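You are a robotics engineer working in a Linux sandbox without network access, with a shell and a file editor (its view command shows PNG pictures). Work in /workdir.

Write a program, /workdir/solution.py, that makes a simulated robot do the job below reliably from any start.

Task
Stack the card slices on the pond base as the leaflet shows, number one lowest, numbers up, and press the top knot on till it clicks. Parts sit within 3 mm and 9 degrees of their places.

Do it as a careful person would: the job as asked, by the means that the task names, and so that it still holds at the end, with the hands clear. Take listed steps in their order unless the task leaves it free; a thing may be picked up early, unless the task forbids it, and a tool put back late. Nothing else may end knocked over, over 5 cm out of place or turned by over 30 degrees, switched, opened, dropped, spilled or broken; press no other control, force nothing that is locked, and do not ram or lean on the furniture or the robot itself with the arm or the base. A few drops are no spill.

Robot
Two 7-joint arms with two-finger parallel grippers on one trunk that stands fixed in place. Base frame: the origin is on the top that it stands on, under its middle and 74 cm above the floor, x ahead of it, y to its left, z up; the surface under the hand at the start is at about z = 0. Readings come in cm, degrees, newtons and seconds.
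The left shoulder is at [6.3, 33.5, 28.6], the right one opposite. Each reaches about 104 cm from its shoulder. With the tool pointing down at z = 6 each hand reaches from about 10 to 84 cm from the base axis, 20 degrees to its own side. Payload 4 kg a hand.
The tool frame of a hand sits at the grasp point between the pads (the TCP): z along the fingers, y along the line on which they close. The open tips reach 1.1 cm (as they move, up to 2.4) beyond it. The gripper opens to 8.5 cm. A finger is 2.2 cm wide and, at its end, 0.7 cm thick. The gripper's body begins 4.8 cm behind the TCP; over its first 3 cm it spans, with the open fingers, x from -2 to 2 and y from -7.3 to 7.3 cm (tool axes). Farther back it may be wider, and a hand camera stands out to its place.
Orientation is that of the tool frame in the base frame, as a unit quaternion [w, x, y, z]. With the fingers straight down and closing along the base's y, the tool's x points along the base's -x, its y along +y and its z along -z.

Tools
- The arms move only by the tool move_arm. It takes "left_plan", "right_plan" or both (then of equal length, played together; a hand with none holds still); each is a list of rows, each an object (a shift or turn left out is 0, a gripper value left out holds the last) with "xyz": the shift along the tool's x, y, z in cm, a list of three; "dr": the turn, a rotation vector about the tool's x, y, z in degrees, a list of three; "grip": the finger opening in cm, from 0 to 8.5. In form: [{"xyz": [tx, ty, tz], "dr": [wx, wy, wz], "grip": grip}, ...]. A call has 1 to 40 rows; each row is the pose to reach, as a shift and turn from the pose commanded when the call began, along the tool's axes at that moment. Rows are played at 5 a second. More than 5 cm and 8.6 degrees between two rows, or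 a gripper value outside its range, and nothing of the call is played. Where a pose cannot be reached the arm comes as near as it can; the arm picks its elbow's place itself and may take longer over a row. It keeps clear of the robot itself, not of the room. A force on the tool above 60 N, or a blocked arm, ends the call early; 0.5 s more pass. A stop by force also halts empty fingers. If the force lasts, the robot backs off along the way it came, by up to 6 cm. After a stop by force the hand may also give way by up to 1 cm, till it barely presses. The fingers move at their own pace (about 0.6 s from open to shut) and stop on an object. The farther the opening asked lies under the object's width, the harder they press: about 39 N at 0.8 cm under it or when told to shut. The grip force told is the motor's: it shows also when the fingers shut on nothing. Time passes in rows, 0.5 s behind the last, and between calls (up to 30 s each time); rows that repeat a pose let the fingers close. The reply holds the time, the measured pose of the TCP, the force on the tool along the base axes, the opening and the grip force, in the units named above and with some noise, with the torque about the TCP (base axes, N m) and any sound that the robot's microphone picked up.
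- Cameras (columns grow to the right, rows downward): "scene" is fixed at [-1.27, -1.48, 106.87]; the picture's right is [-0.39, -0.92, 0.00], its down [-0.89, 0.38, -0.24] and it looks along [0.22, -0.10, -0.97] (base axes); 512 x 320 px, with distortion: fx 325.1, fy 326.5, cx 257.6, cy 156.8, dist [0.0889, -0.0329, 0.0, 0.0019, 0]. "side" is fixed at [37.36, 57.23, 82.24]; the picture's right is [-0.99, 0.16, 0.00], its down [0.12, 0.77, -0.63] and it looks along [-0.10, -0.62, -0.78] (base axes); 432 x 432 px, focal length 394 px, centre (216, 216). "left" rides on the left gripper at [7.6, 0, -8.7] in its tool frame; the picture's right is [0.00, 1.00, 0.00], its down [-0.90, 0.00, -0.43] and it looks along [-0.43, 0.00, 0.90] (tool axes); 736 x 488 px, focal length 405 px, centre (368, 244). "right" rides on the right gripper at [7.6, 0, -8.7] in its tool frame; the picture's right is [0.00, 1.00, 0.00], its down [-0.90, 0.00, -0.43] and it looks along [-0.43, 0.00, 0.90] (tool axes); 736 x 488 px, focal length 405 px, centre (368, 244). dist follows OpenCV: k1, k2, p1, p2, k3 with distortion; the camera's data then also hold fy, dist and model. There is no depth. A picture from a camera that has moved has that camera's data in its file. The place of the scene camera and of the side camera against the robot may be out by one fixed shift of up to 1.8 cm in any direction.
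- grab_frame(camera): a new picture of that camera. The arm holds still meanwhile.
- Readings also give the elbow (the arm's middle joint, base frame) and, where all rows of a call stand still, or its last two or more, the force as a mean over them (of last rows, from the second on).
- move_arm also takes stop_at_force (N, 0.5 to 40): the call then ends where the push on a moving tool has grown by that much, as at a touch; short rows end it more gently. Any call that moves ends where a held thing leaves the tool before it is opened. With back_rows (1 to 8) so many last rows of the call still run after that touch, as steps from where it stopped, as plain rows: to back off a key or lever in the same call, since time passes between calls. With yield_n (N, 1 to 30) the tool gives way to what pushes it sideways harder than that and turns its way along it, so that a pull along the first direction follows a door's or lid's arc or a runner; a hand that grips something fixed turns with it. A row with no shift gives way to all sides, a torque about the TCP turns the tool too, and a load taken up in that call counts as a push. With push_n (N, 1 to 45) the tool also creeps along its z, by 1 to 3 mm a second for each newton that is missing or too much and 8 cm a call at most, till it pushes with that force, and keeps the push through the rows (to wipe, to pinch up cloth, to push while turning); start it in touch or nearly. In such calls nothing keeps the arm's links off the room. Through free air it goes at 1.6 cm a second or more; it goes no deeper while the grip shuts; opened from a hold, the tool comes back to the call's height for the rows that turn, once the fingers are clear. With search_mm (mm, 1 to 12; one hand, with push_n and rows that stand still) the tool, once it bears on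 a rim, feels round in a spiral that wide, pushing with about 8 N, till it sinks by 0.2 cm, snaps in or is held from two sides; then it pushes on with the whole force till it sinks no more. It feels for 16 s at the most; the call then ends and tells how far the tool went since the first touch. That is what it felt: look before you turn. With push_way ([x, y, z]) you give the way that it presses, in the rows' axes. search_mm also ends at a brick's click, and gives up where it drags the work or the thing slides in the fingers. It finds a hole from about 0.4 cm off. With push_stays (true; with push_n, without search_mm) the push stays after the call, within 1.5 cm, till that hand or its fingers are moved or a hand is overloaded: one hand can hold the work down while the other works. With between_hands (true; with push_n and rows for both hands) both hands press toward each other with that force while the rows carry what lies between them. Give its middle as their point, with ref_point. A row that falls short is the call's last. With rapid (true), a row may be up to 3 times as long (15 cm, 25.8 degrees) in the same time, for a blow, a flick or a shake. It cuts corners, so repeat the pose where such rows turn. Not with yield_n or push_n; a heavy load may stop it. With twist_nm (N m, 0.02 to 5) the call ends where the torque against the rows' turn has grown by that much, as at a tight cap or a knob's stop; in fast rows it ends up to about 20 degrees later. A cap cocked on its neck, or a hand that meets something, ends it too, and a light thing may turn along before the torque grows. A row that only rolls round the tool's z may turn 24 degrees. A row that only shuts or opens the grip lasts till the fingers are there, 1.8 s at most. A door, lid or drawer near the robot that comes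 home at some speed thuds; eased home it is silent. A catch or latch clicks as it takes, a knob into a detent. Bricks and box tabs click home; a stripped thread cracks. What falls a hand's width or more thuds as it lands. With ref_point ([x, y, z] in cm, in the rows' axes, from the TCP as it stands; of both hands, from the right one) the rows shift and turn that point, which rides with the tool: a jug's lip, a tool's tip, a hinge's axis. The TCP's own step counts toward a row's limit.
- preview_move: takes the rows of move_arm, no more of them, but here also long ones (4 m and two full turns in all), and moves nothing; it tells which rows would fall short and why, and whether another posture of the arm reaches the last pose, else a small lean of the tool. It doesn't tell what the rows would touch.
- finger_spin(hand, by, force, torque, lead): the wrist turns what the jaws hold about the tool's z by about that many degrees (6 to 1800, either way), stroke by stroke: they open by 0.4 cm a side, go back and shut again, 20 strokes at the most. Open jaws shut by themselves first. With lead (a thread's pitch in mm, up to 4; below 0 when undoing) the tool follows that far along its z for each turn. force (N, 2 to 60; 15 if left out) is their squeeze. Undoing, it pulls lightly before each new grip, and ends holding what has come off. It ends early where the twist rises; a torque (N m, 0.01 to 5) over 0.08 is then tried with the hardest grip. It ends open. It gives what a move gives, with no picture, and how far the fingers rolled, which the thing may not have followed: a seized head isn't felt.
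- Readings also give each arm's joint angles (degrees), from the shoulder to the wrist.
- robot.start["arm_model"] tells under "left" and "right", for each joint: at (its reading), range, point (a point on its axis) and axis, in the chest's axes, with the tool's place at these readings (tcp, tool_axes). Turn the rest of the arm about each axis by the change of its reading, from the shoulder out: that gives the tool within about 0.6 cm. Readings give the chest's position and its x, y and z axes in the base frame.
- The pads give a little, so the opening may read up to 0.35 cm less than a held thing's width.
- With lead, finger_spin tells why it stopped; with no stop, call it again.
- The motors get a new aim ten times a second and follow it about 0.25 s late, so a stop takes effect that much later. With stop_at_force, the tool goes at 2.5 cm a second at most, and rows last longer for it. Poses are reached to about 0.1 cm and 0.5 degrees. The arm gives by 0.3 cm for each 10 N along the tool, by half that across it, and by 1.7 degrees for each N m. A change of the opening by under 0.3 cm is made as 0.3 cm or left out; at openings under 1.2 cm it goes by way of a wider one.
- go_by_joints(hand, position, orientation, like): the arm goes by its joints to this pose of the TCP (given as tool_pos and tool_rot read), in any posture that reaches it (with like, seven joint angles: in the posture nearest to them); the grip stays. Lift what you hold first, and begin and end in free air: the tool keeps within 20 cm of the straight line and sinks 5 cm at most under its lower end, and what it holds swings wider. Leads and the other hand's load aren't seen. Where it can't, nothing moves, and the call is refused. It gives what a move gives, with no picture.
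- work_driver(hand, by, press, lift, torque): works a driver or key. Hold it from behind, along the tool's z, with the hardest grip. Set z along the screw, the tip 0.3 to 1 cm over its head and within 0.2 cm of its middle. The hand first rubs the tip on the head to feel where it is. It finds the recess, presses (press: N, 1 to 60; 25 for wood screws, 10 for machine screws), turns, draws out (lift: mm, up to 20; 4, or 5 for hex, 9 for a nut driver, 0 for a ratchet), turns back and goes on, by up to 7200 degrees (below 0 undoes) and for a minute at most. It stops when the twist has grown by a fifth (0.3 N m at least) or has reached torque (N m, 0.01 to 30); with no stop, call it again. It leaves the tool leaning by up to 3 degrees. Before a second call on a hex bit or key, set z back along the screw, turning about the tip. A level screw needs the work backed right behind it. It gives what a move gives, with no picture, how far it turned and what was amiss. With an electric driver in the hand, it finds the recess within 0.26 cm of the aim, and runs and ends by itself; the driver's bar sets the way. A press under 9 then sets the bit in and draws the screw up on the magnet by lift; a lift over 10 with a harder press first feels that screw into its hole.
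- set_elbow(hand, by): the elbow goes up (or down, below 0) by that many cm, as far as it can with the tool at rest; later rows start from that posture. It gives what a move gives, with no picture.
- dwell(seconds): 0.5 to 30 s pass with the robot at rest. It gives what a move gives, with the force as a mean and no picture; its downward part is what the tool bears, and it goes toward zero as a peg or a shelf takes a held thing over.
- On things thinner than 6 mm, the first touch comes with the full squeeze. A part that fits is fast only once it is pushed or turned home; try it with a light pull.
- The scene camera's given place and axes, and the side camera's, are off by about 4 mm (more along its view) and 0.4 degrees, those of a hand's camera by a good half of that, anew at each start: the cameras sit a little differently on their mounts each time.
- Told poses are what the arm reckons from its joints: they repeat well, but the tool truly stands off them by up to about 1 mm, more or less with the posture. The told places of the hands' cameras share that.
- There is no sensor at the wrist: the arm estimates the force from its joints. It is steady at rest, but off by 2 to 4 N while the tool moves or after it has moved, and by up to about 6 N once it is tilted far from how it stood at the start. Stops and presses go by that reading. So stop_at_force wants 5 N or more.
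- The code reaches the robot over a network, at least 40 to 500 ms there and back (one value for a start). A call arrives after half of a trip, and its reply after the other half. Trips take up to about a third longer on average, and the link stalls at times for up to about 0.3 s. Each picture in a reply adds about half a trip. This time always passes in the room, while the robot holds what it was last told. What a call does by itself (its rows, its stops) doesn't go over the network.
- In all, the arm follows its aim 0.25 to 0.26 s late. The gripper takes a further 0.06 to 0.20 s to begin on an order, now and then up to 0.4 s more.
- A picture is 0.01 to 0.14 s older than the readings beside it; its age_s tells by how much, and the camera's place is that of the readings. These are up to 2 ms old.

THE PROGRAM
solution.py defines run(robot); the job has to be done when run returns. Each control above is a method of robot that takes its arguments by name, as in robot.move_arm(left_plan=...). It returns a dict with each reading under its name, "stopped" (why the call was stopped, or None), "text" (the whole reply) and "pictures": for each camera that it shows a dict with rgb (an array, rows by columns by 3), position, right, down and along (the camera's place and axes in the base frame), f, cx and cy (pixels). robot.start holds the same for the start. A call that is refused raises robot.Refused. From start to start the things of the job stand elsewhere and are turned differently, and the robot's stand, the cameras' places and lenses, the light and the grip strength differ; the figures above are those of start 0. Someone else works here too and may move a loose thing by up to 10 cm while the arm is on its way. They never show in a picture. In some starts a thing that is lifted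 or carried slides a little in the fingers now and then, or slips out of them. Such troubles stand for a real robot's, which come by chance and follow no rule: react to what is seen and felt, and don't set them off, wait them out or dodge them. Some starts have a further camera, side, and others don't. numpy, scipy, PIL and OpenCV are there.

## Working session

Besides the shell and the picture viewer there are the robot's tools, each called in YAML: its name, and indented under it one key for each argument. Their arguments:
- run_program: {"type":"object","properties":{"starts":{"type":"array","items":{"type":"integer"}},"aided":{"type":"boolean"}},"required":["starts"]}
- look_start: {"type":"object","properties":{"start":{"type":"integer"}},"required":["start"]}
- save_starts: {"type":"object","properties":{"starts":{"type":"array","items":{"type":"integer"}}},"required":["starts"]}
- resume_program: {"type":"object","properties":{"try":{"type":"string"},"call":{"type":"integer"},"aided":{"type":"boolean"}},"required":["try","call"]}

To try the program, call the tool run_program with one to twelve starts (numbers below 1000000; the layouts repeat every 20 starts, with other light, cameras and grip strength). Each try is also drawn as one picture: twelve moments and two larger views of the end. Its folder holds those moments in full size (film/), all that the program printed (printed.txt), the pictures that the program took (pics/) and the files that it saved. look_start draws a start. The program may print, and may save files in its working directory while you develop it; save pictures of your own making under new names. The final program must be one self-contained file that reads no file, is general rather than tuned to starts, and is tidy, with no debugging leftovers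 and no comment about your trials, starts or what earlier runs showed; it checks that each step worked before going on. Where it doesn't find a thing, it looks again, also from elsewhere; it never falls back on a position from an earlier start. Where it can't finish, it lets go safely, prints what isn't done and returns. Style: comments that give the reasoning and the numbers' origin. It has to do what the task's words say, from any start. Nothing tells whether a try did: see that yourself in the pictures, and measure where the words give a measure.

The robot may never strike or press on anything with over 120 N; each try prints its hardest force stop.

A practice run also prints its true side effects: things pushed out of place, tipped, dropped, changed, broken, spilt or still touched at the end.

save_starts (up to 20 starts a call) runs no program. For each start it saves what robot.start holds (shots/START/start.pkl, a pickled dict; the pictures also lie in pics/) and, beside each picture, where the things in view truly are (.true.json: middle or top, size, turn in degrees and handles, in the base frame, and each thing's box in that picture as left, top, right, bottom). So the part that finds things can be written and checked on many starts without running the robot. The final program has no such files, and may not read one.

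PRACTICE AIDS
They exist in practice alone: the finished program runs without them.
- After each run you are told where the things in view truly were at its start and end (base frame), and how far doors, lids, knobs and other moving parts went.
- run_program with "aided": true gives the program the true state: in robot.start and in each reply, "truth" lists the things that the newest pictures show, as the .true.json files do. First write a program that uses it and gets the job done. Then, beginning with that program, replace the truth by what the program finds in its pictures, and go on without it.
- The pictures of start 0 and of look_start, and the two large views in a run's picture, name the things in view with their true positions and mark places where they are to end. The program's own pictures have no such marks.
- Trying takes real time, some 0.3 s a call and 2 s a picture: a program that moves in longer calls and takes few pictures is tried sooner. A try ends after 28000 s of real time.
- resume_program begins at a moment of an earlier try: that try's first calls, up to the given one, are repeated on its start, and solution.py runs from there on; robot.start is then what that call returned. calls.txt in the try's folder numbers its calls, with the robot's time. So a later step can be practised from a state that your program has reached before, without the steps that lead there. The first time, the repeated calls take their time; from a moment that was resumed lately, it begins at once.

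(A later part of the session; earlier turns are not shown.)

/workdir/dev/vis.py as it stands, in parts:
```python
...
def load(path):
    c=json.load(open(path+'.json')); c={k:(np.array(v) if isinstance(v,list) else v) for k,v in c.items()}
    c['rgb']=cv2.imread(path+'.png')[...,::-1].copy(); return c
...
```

View /workdir/tmp/m.png

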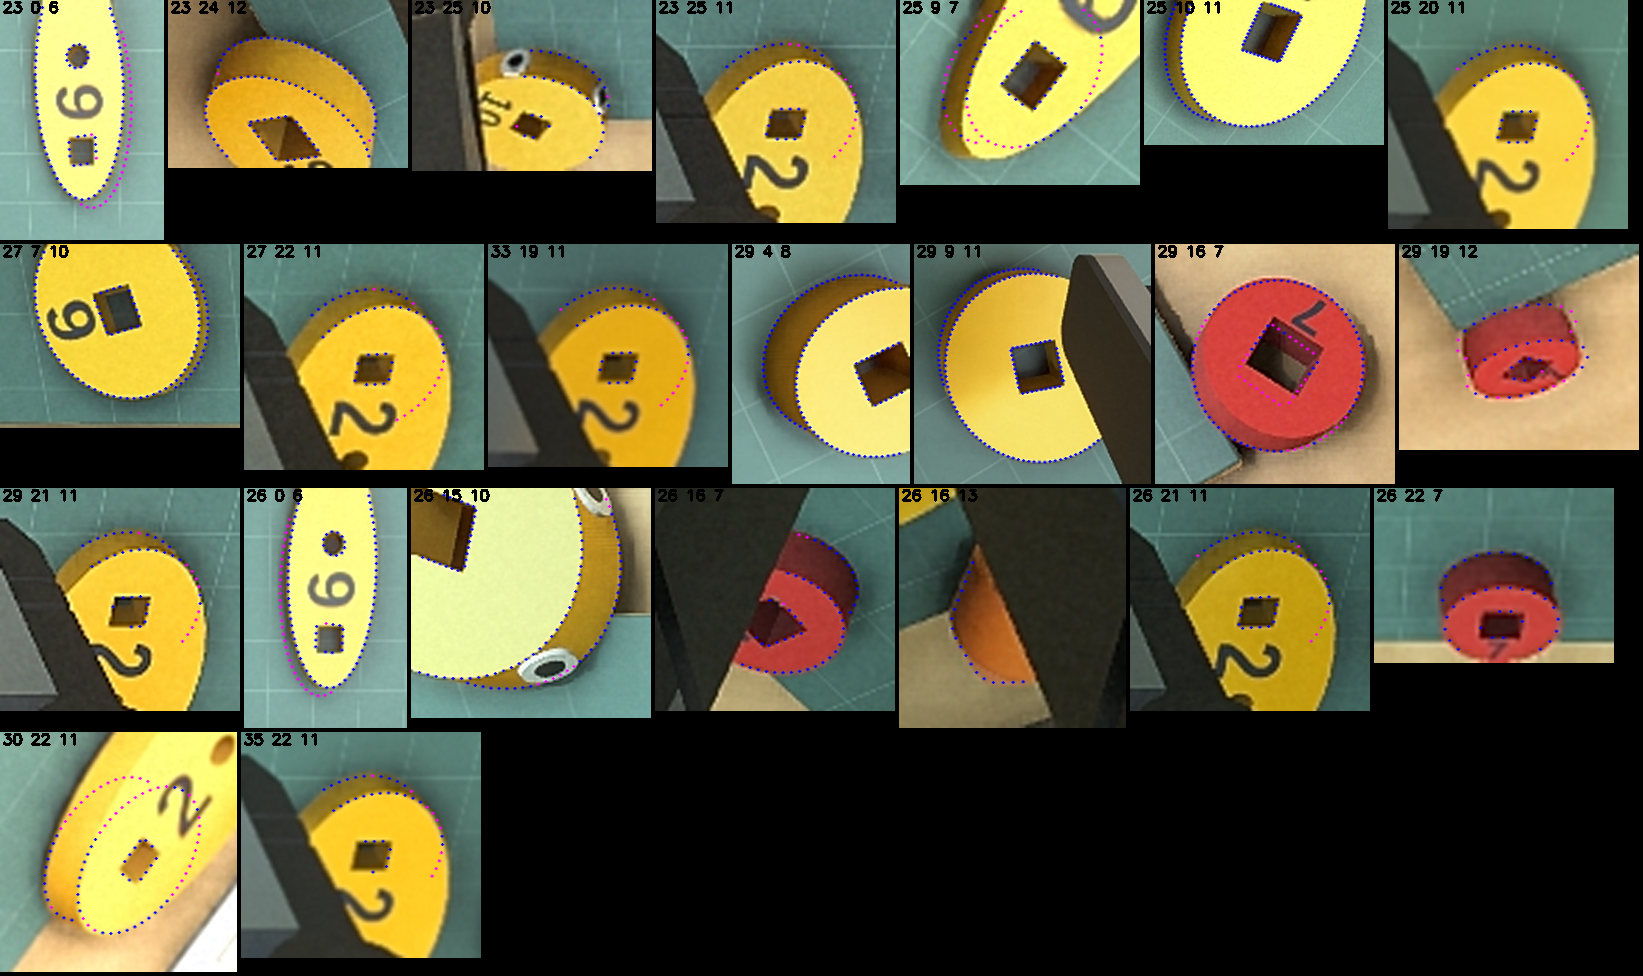

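```bash
cd /workdir
python3 - <<'EOF'
import pickle
st=pickle.load(open('shots/0/start.pkl','rb')); print(st['arm_model']['left']['range'],st['arm_model']['right']['range']); print([k for k in st])
st,log=pickle.load(open('runs/005_start25/log.pkl','rb')); print([ (k,v) for k,v in log[2][2].items() if k not in('pictures',)][-6:])
import numpy as np
for i in range(20):
    s=pickle.load(open('shots/%d/start.pkl'%i,'rb')); print(i,s['chest position'],s['left_tool_pos'],s['left_joint angles'],s['right_tool_pos'],s['right_joint angles'])
EOF
head -12 runs/005_start25/calls.txt | cut -c1-150; sed -n 5,22p runs/005_start25/log.txt; df -h /workdir | tail -1; du -sh runs
```

```text
[[-175.0, 175.0], [-126.0, 126.0], [-175.0, 175.0], [2.0, 145.0], [-175.0, 175.0], [-117.0, 117.0], [-175.0, 175.0]] [[-175.0, 175.0], [-126.0, 126.0], [-175.0, 175.0], [2.0, 145.0], [-175.0, 175.0], [-117.0, 117.0], [-175.0, 175.0]]
['stopped', 'text', 'time_s', 'left_tool_pos', 'left_tool_rot', 'left_contact_force', 'left_moment', 'left_opening', 'left_finger_force', 'left_joint angles', 'left_elbow', 'right_tool_pos', 'right_tool_rot', 'right_contact_force', 'right_moment', 'right_opening', 'right_finger_force', 'right_joint angles', 'right_elbow', 'chest position', 'chest axes', 'pictures', 'arm_model']
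[('right_joint angles', [9.4, 22.8, -31.3, 81.3, 11.8, 79.1, 139.1]), ('right_elbow', [21.91, -31.02, 67.5]), ("left joints allow a turn about the tool's z of", [60.0, -290.0]), ('chest position', [-0.01, -0.01, 28.59]), ('chest axes', [[1.0, 0.0001, 0.0], [-0.0001, 1.0, 0.0], [0.0, 0.0, 1.0]]), ('truth', [{'name': 'body slice', 'centre': [17.4, 30.0, 1.4], 'size': [7.4, 4.0, 1.0], 'yaw': -90.0, 'tilt': 0, 'foot_top_z': [0.9, 1.9]}, {'name': 'body slice', 'centre': [36.9, -2.5, 1.4], 'size': [9.4, 5.2, 1.0], 'yaw': -90.0, 'tilt': 0, 'foot_top_z': [0.9, 1.9]}, {'name': 'body slice', 'centre': [17.4, -2.5, 1.4], 'size': [10.8, 5.8, 1.0], 'yaw': -90.0, 'tilt': 0, 'foot_top_z': [0.9, 1.9]}, {'name': 'body slice', 'centre': [42.5, 14.5, 1.4], 'size': [11.8, 5.6, 1.0], 'yaw': -91.0, 'tilt': 0, 'foot_top_z': [0.9, 1.9]}, {'name': 'body slice', 'centre': [27.4, -2.5, 1.4], 'size': [12.0, 4.8, 1.0], 'yaw': -90.0, 'tilt': 0, 'foot_top_z': [0.9, 1.9]}, {'name': 'body slice', 'centre': [27.4, 30.0, 1.4], 'size': [11.9, 3.6, 1.0], 'yaw': -90.0, 'tilt': 0, 'foot_top_z': [0.9, 1.9]}, {'name': 'neck slice', 'centre': [34.5, -17.8, 1.4], 'size': [3.0, 3.0, 1.0], 'yaw': 87.0, 'tilt': 0, 'foot_top_z': [0.9, 1.9]}, {'name': 'head slice', 'centre': [19.1, 52.7, 0.5], 'size': [3.8, 3.8, 1.0], 'yaw': 117.0, 'tilt': 0, 'foot_top_z': [0.0, 1.0]}, {'name': 'beak slice', 'centre': [39.2, 49.3, 0.9], 'size': [6.2, 4.5, 1.0], 'yaw': -155.0, 'tilt': 12, 'foot_top_z': [-0.3, 2.1]}, {'name': 'eye slice', 'centre': [5.1, -16.2, 0.5], 'size': [4.8, 4.8, 1.0], 'yaw': 38.0, 'tilt': 0, 'foot_top_z': [0.0, 1.0]}, {'name': 'head slice', 'centre': [35.3, 39.3, 1.4], 'size': [4.4, 4.4, 1.0], 'yaw': 15.0, 'tilt': 0, 'foot_top_z': [0.9, 1.9]}, {'name': 'head slice', 'centre': [26.7, -24.0, 0.5], 'size': [3.3, 3.3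, 1.0], 'yaw': -86.0, 'tilt': 0, 'foot_top_z': [0.0, 1.0]}, {'name': 'top knot', 'centre': [45.2, -3.3, 0.9], 'size': [1.8, 1.8, 2.2], 'yaw': -35.0, 'tilt': 88, 'foot_top_z': [-0.4, 2.1]}, {'name': 'duck model leaflet', 'centre': [56.9, 14.0, 13.3], 'size': [42.0, 19.3, 26.5], 'yaw': -90.0, 'tilt': 0, 'foot_top_z': [0.0, 26.5]}, {'name': 'pond base', 'centre': [22.9, 14.0, 8.6], 'size': [17.6, 12.8, 15.3], 'yaw': -90.0, 'tilt': 0, 'foot_top_z': [0.9, 16.2]}, {'name': 'duck model board', 'centre': [27.4, 14.0, 0.5], 'size': [66.0, 31.0, 0.9], 'yaw': -90.0, 'tilt': 0, 'foot_top_z': [0.0, 0.9]}])]
0 [-0.0, 0.0, 28.6] [45.91, 2.92, 36.37] [28.2, 27.2, -15.9, 61.6, 7.2, 92.1, 137.8] [42.56, -33.85, 31.86] [119.1, -39.6, 78.4, 97.1, 38.7, 91.8, 137.4]
1 [0.01, 0.01, 28.57] [48.64, 24.22, 26.03] [-12.8, 23.7, -35.3, 90.3, 14.2, 70.6, 155.0] [47.34, -26.74, 27.04] [-37.3, 39.7, -81.1, 91.6, 39.5, 83.2, 133.1]
2 [0.01, 0.01, 28.57] [42.74, 16.77, 30.29] [-2.5, 16.8, -34.8, 90.7, 9.7, 75.7, 146.3] [49.56, -22.16, 30.4] [-20.7, 29.6, -56.7, 81.5, 24.6, 82.0, 144.2]
3 [-0.01, -0.02, 28.6] [41.72, 19.19, 33.45] [-2.7, 12.2, -29.6, 89.4, 6.0, 80.0, 152.7] [48.42, -24.64, 28.86] [-30.3, 33.1, -68.9, 86.7, 31.0, 81.4, 140.0]
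4 [-0.01, -0.0, 28.59] [45.04, 9.28, 31.79] [16.4, 22.2, -22.2, 78.6, 8.3, 80.9, 141.5] [37.6, -26.46, 33.19] [120.9, -31.8, 74.1, 101.4, 30.5, 88.5, 129.7]
5 [-0.02, -0.01, 28.58] [47.72, 25.98, 26.08] [-11.7, 20.8, -29.3, 92.7, 10.7, 69.3, 160.1] [43.87, -13.63, 34.15] [-0.6, 20.0, -40.0, 80.6, 12.7, 84.0, 141.1]
6 [-0.0, -0.0, 28.59] [42.07, 18.52, 30.34] [-7.2, 15.3, -37.3, 92.8, 9.5, 75.2, 148.4] [49.22, -23.06, 27.28] [-25.0, 32.6, -62.3, 86.8, 29.2, 78.2, 140.4]
7 [0.03, 0.02, 28.57] [49.28, 35.79, 31.16] [41.8, 29.4, 73.6, 86.3, -28.2, 85.4, -148.0] [37.58, -1.91, 31.73] [40.7, 18.8, -5.3, 81.9, 1.7, 79.4, 134.0]
8 [-0.01, 0.01, 28.57] [45.06, 9.05, 28.04] [12.9, 24.4, -28.0, 83.4, 11.6, 75.0, 138.2] [52.44, -38.89, 27.59] [29.2, 31.4, 60.6, 84.4, -27.5, 80.1, -147.5]
9 [-0.01, 0.02, 28.58] [46.21, 42.22, 31.09] [21.9, 17.7, 47.7, 89.8, -13.2, 78.3, -152.9] [44.93, -9.95, 32.04] [14.4, 21.7, -24.2, 79.1, 8.9, 81.1, 141.5]
10 [-0.02, -0.01, 28.58] [36.76, 8.0, 33.6] [26.8, 12.7, -15.4, 87.2, 3.4, 80.6, 137.6] [45.64, -29.53, 28.53] [-44.6, 39.4, -87.0, 93.3, 39.5, 85.5, 134.8]
11 [0.0, 0.02, 28.58] [42.98, 33.3, 27.65] [-53.6, 29.4, -79.1, 99.2, 29.7, 76.6, 148.5] [37.51, -2.97, 36.16] [43.6, 16.7, 0.2, 76.5, -0.1, 86.8, 136.6]
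12 [0.02, 0.01, 28.58] [52.09, 37.11, 27.27] [33.3, 32.0, 63.7, 85.8, -28.8, 80.0, -148.1] [36.88, -7.5, 35.61] [27.9, 12.8, -14.9, 83.3, 3.3, 84.3, 137.3]
13 [0.0, -0.01, 28.58] [46.93, 33.54, 27.97] [26.6, 16.9, 36.6, 94.5, -10.6, 72.0, -168.0] [37.18, -5.7, 36.2] [38.3, 14.1, -3.8, 80.0, 1.0, 86.0, 138.2]
14 [0.04, -0.01, 28.56] [43.27, 15.52, 26.88] [-6.5, 21.9, -44.0, 93.4, 15.9, 71.2, 139.4] [48.89, -23.76, 27.46] [-25.7, 31.2, -60.8, 87.5, 27.6, 77.5, 142.4]
15 [-0.01, -0.0, 28.57] [48.16, 25.12, 26.43] [-7.9, 20.9, -25.6, 91.2, 9.4, 70.1, 160.5] [43.71, -14.41, 31.75] [-1.9, 19.8, -39.6, 85.3, 12.7, 79.4, 141.6]
16 [0.01, -0.01, 28.57] [48.46, 24.59, 32.44] [-20.1, 23.3, -47.1, 81.6, 17.0, 82.4, 153.1] [44.52, -11.5, 30.61] [5.5, 22.3, -34.8, 83.1, 12.8, 78.6, 139.1]
17 [-0.01, 0.01, 28.57] [48.68, 24.18, 25.64] [-12.7, 23.9, -35.1, 90.7, 14.3, 69.9, 155.0] [43.13, -15.88, 32.52] [-7.0, 18.7, -43.9, 86.1, 13.1, 80.3, 142.5]
18 [-0.0, 0.0, 28.58] [45.98, 1.36, 36.35] [37.9, 27.7, -0.5, 59.6, 0.1, 92.6, 141.7] [35.98, -28.65, 34.36] [113.6, -31.9, 68.2, 102.2, 29.4, 90.8, 131.4]
19 [-0.01, 0.0, 28.57] [44.38, 11.89, 27.9] [0.8, 24.4, -41.4, 87.3, 16.5, 74.6, 136.2] [37.21, -26.99, 35.97] [117.7, -29.4, 72.1, 97.6, 27.9, 92.0, 133.0]
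1 1.1 s move_arm
2 3.1 s go_by_joints
3 5.9 s move_arm
4 6.0 s grab_frame
5 7.0 s move_arm
6 9.1 s go_by_joints
7 12.1 s move_arm
8 12.2 s grab_frame
9 14.5 s move_arm
10 14.6 s grab_frame
11 16.7 s move_arm
12 18.6 s move_arm
right 1 [ 44.8 -10.3  34. ] [0.05 0.16] [  9.5  22.  -31.7  76.4  11.3  84.7 139.7] None 7.0
jump [ 28.5  19.2  -2.4  77.    0.7  83.9 149.2] 9.1
right 12 [ 32. -36.  34.] [0.06 0.34] [  3.5  -6.2  17.3 106.7  -6.   81.1 104.5] None 12.1
left 7 [32. 12. 34.] [0.09 0.28] [ 21.9   0.3 -11.  100.7  -6.6  74.7  58.4] None 14.5
left 7 [32. 40. 34.] [0.09 0.31] [ -4.7  -4.1  17.9 104.7  -6.3  82.4 113.2] None 16.7
right 6 [ 32. -10.  34.] [0.09 0.32] [26.3  2.  -9.9 99.1 -6.  74.4 55.1] None 18.6
right 6 [ 32. -36.  34.] [0.09 0.42] [  1.9  -6.2  16.1 106.6  -6.3  81.2 105.3] None 20.8
left 4 [29.2 33.2 22.1] [0.05 0.21] [ -1.2   3.5  14.5 122.9 -12.5  65.1 142.3] None 22.2
left 4 [29.2 33.2  8.1] [0.05 0.16] [ -5.6  23.5  12.2 135.5 -26.3  35.8 160.6] None 23.6
left 4 [29.2 33.2 22.1] [0.07 0.25] [ -0.9   3.3  15.  123.2 -12.5  64.9 142.3] None 25.2
left 6 [44.1 15.4 22.8] [0.04 0.17] [ 26.2  19.5   2.2  97.9  -0.9  62.6 126.2] None 27.2
left 4 [44.1 15.4  8.8] [0.05 0.28] [ 26.   32.    2.1 109.2  -2.   38.9 127.1] None 28.7
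left 4 [44.1 15.4 22.8] [0.07 0.28] [ 25.   19.3   0.7  98.2  -0.4  62.4 125.6] None 30.3
left 13 [18.2 54.3 21.9] [0.09 0.26] [-21.9  -3.5  37.5 127.4   2.3  55.5 118. ] None 33.7
left 4 [18.2 54.3  7.9] [0.05 0.36] [-35.3  20.6  31.9 141.5 -28.1  23.5 151.9] None 35.1
left 4 [18.2 54.3 21.9] [0.07 0.26] [-17.1  -4.1  41.7 127.5   3.1  55.5 117. ] None 36.7
left 5 [35.3 41.1 22.8] [0.13 0.34] [  3.8   4.9  20.8 117.5  -1.8  58.  107.9] None 38.4
left 4 [35.3 41.1  8.8] [0.06 0.48] [ -1.1  22.5  18.4 130.5 -13.9  29.  120.5] None 40.2
/dev/vda        252G  2.0G   80G   3% /
467M	runs
```

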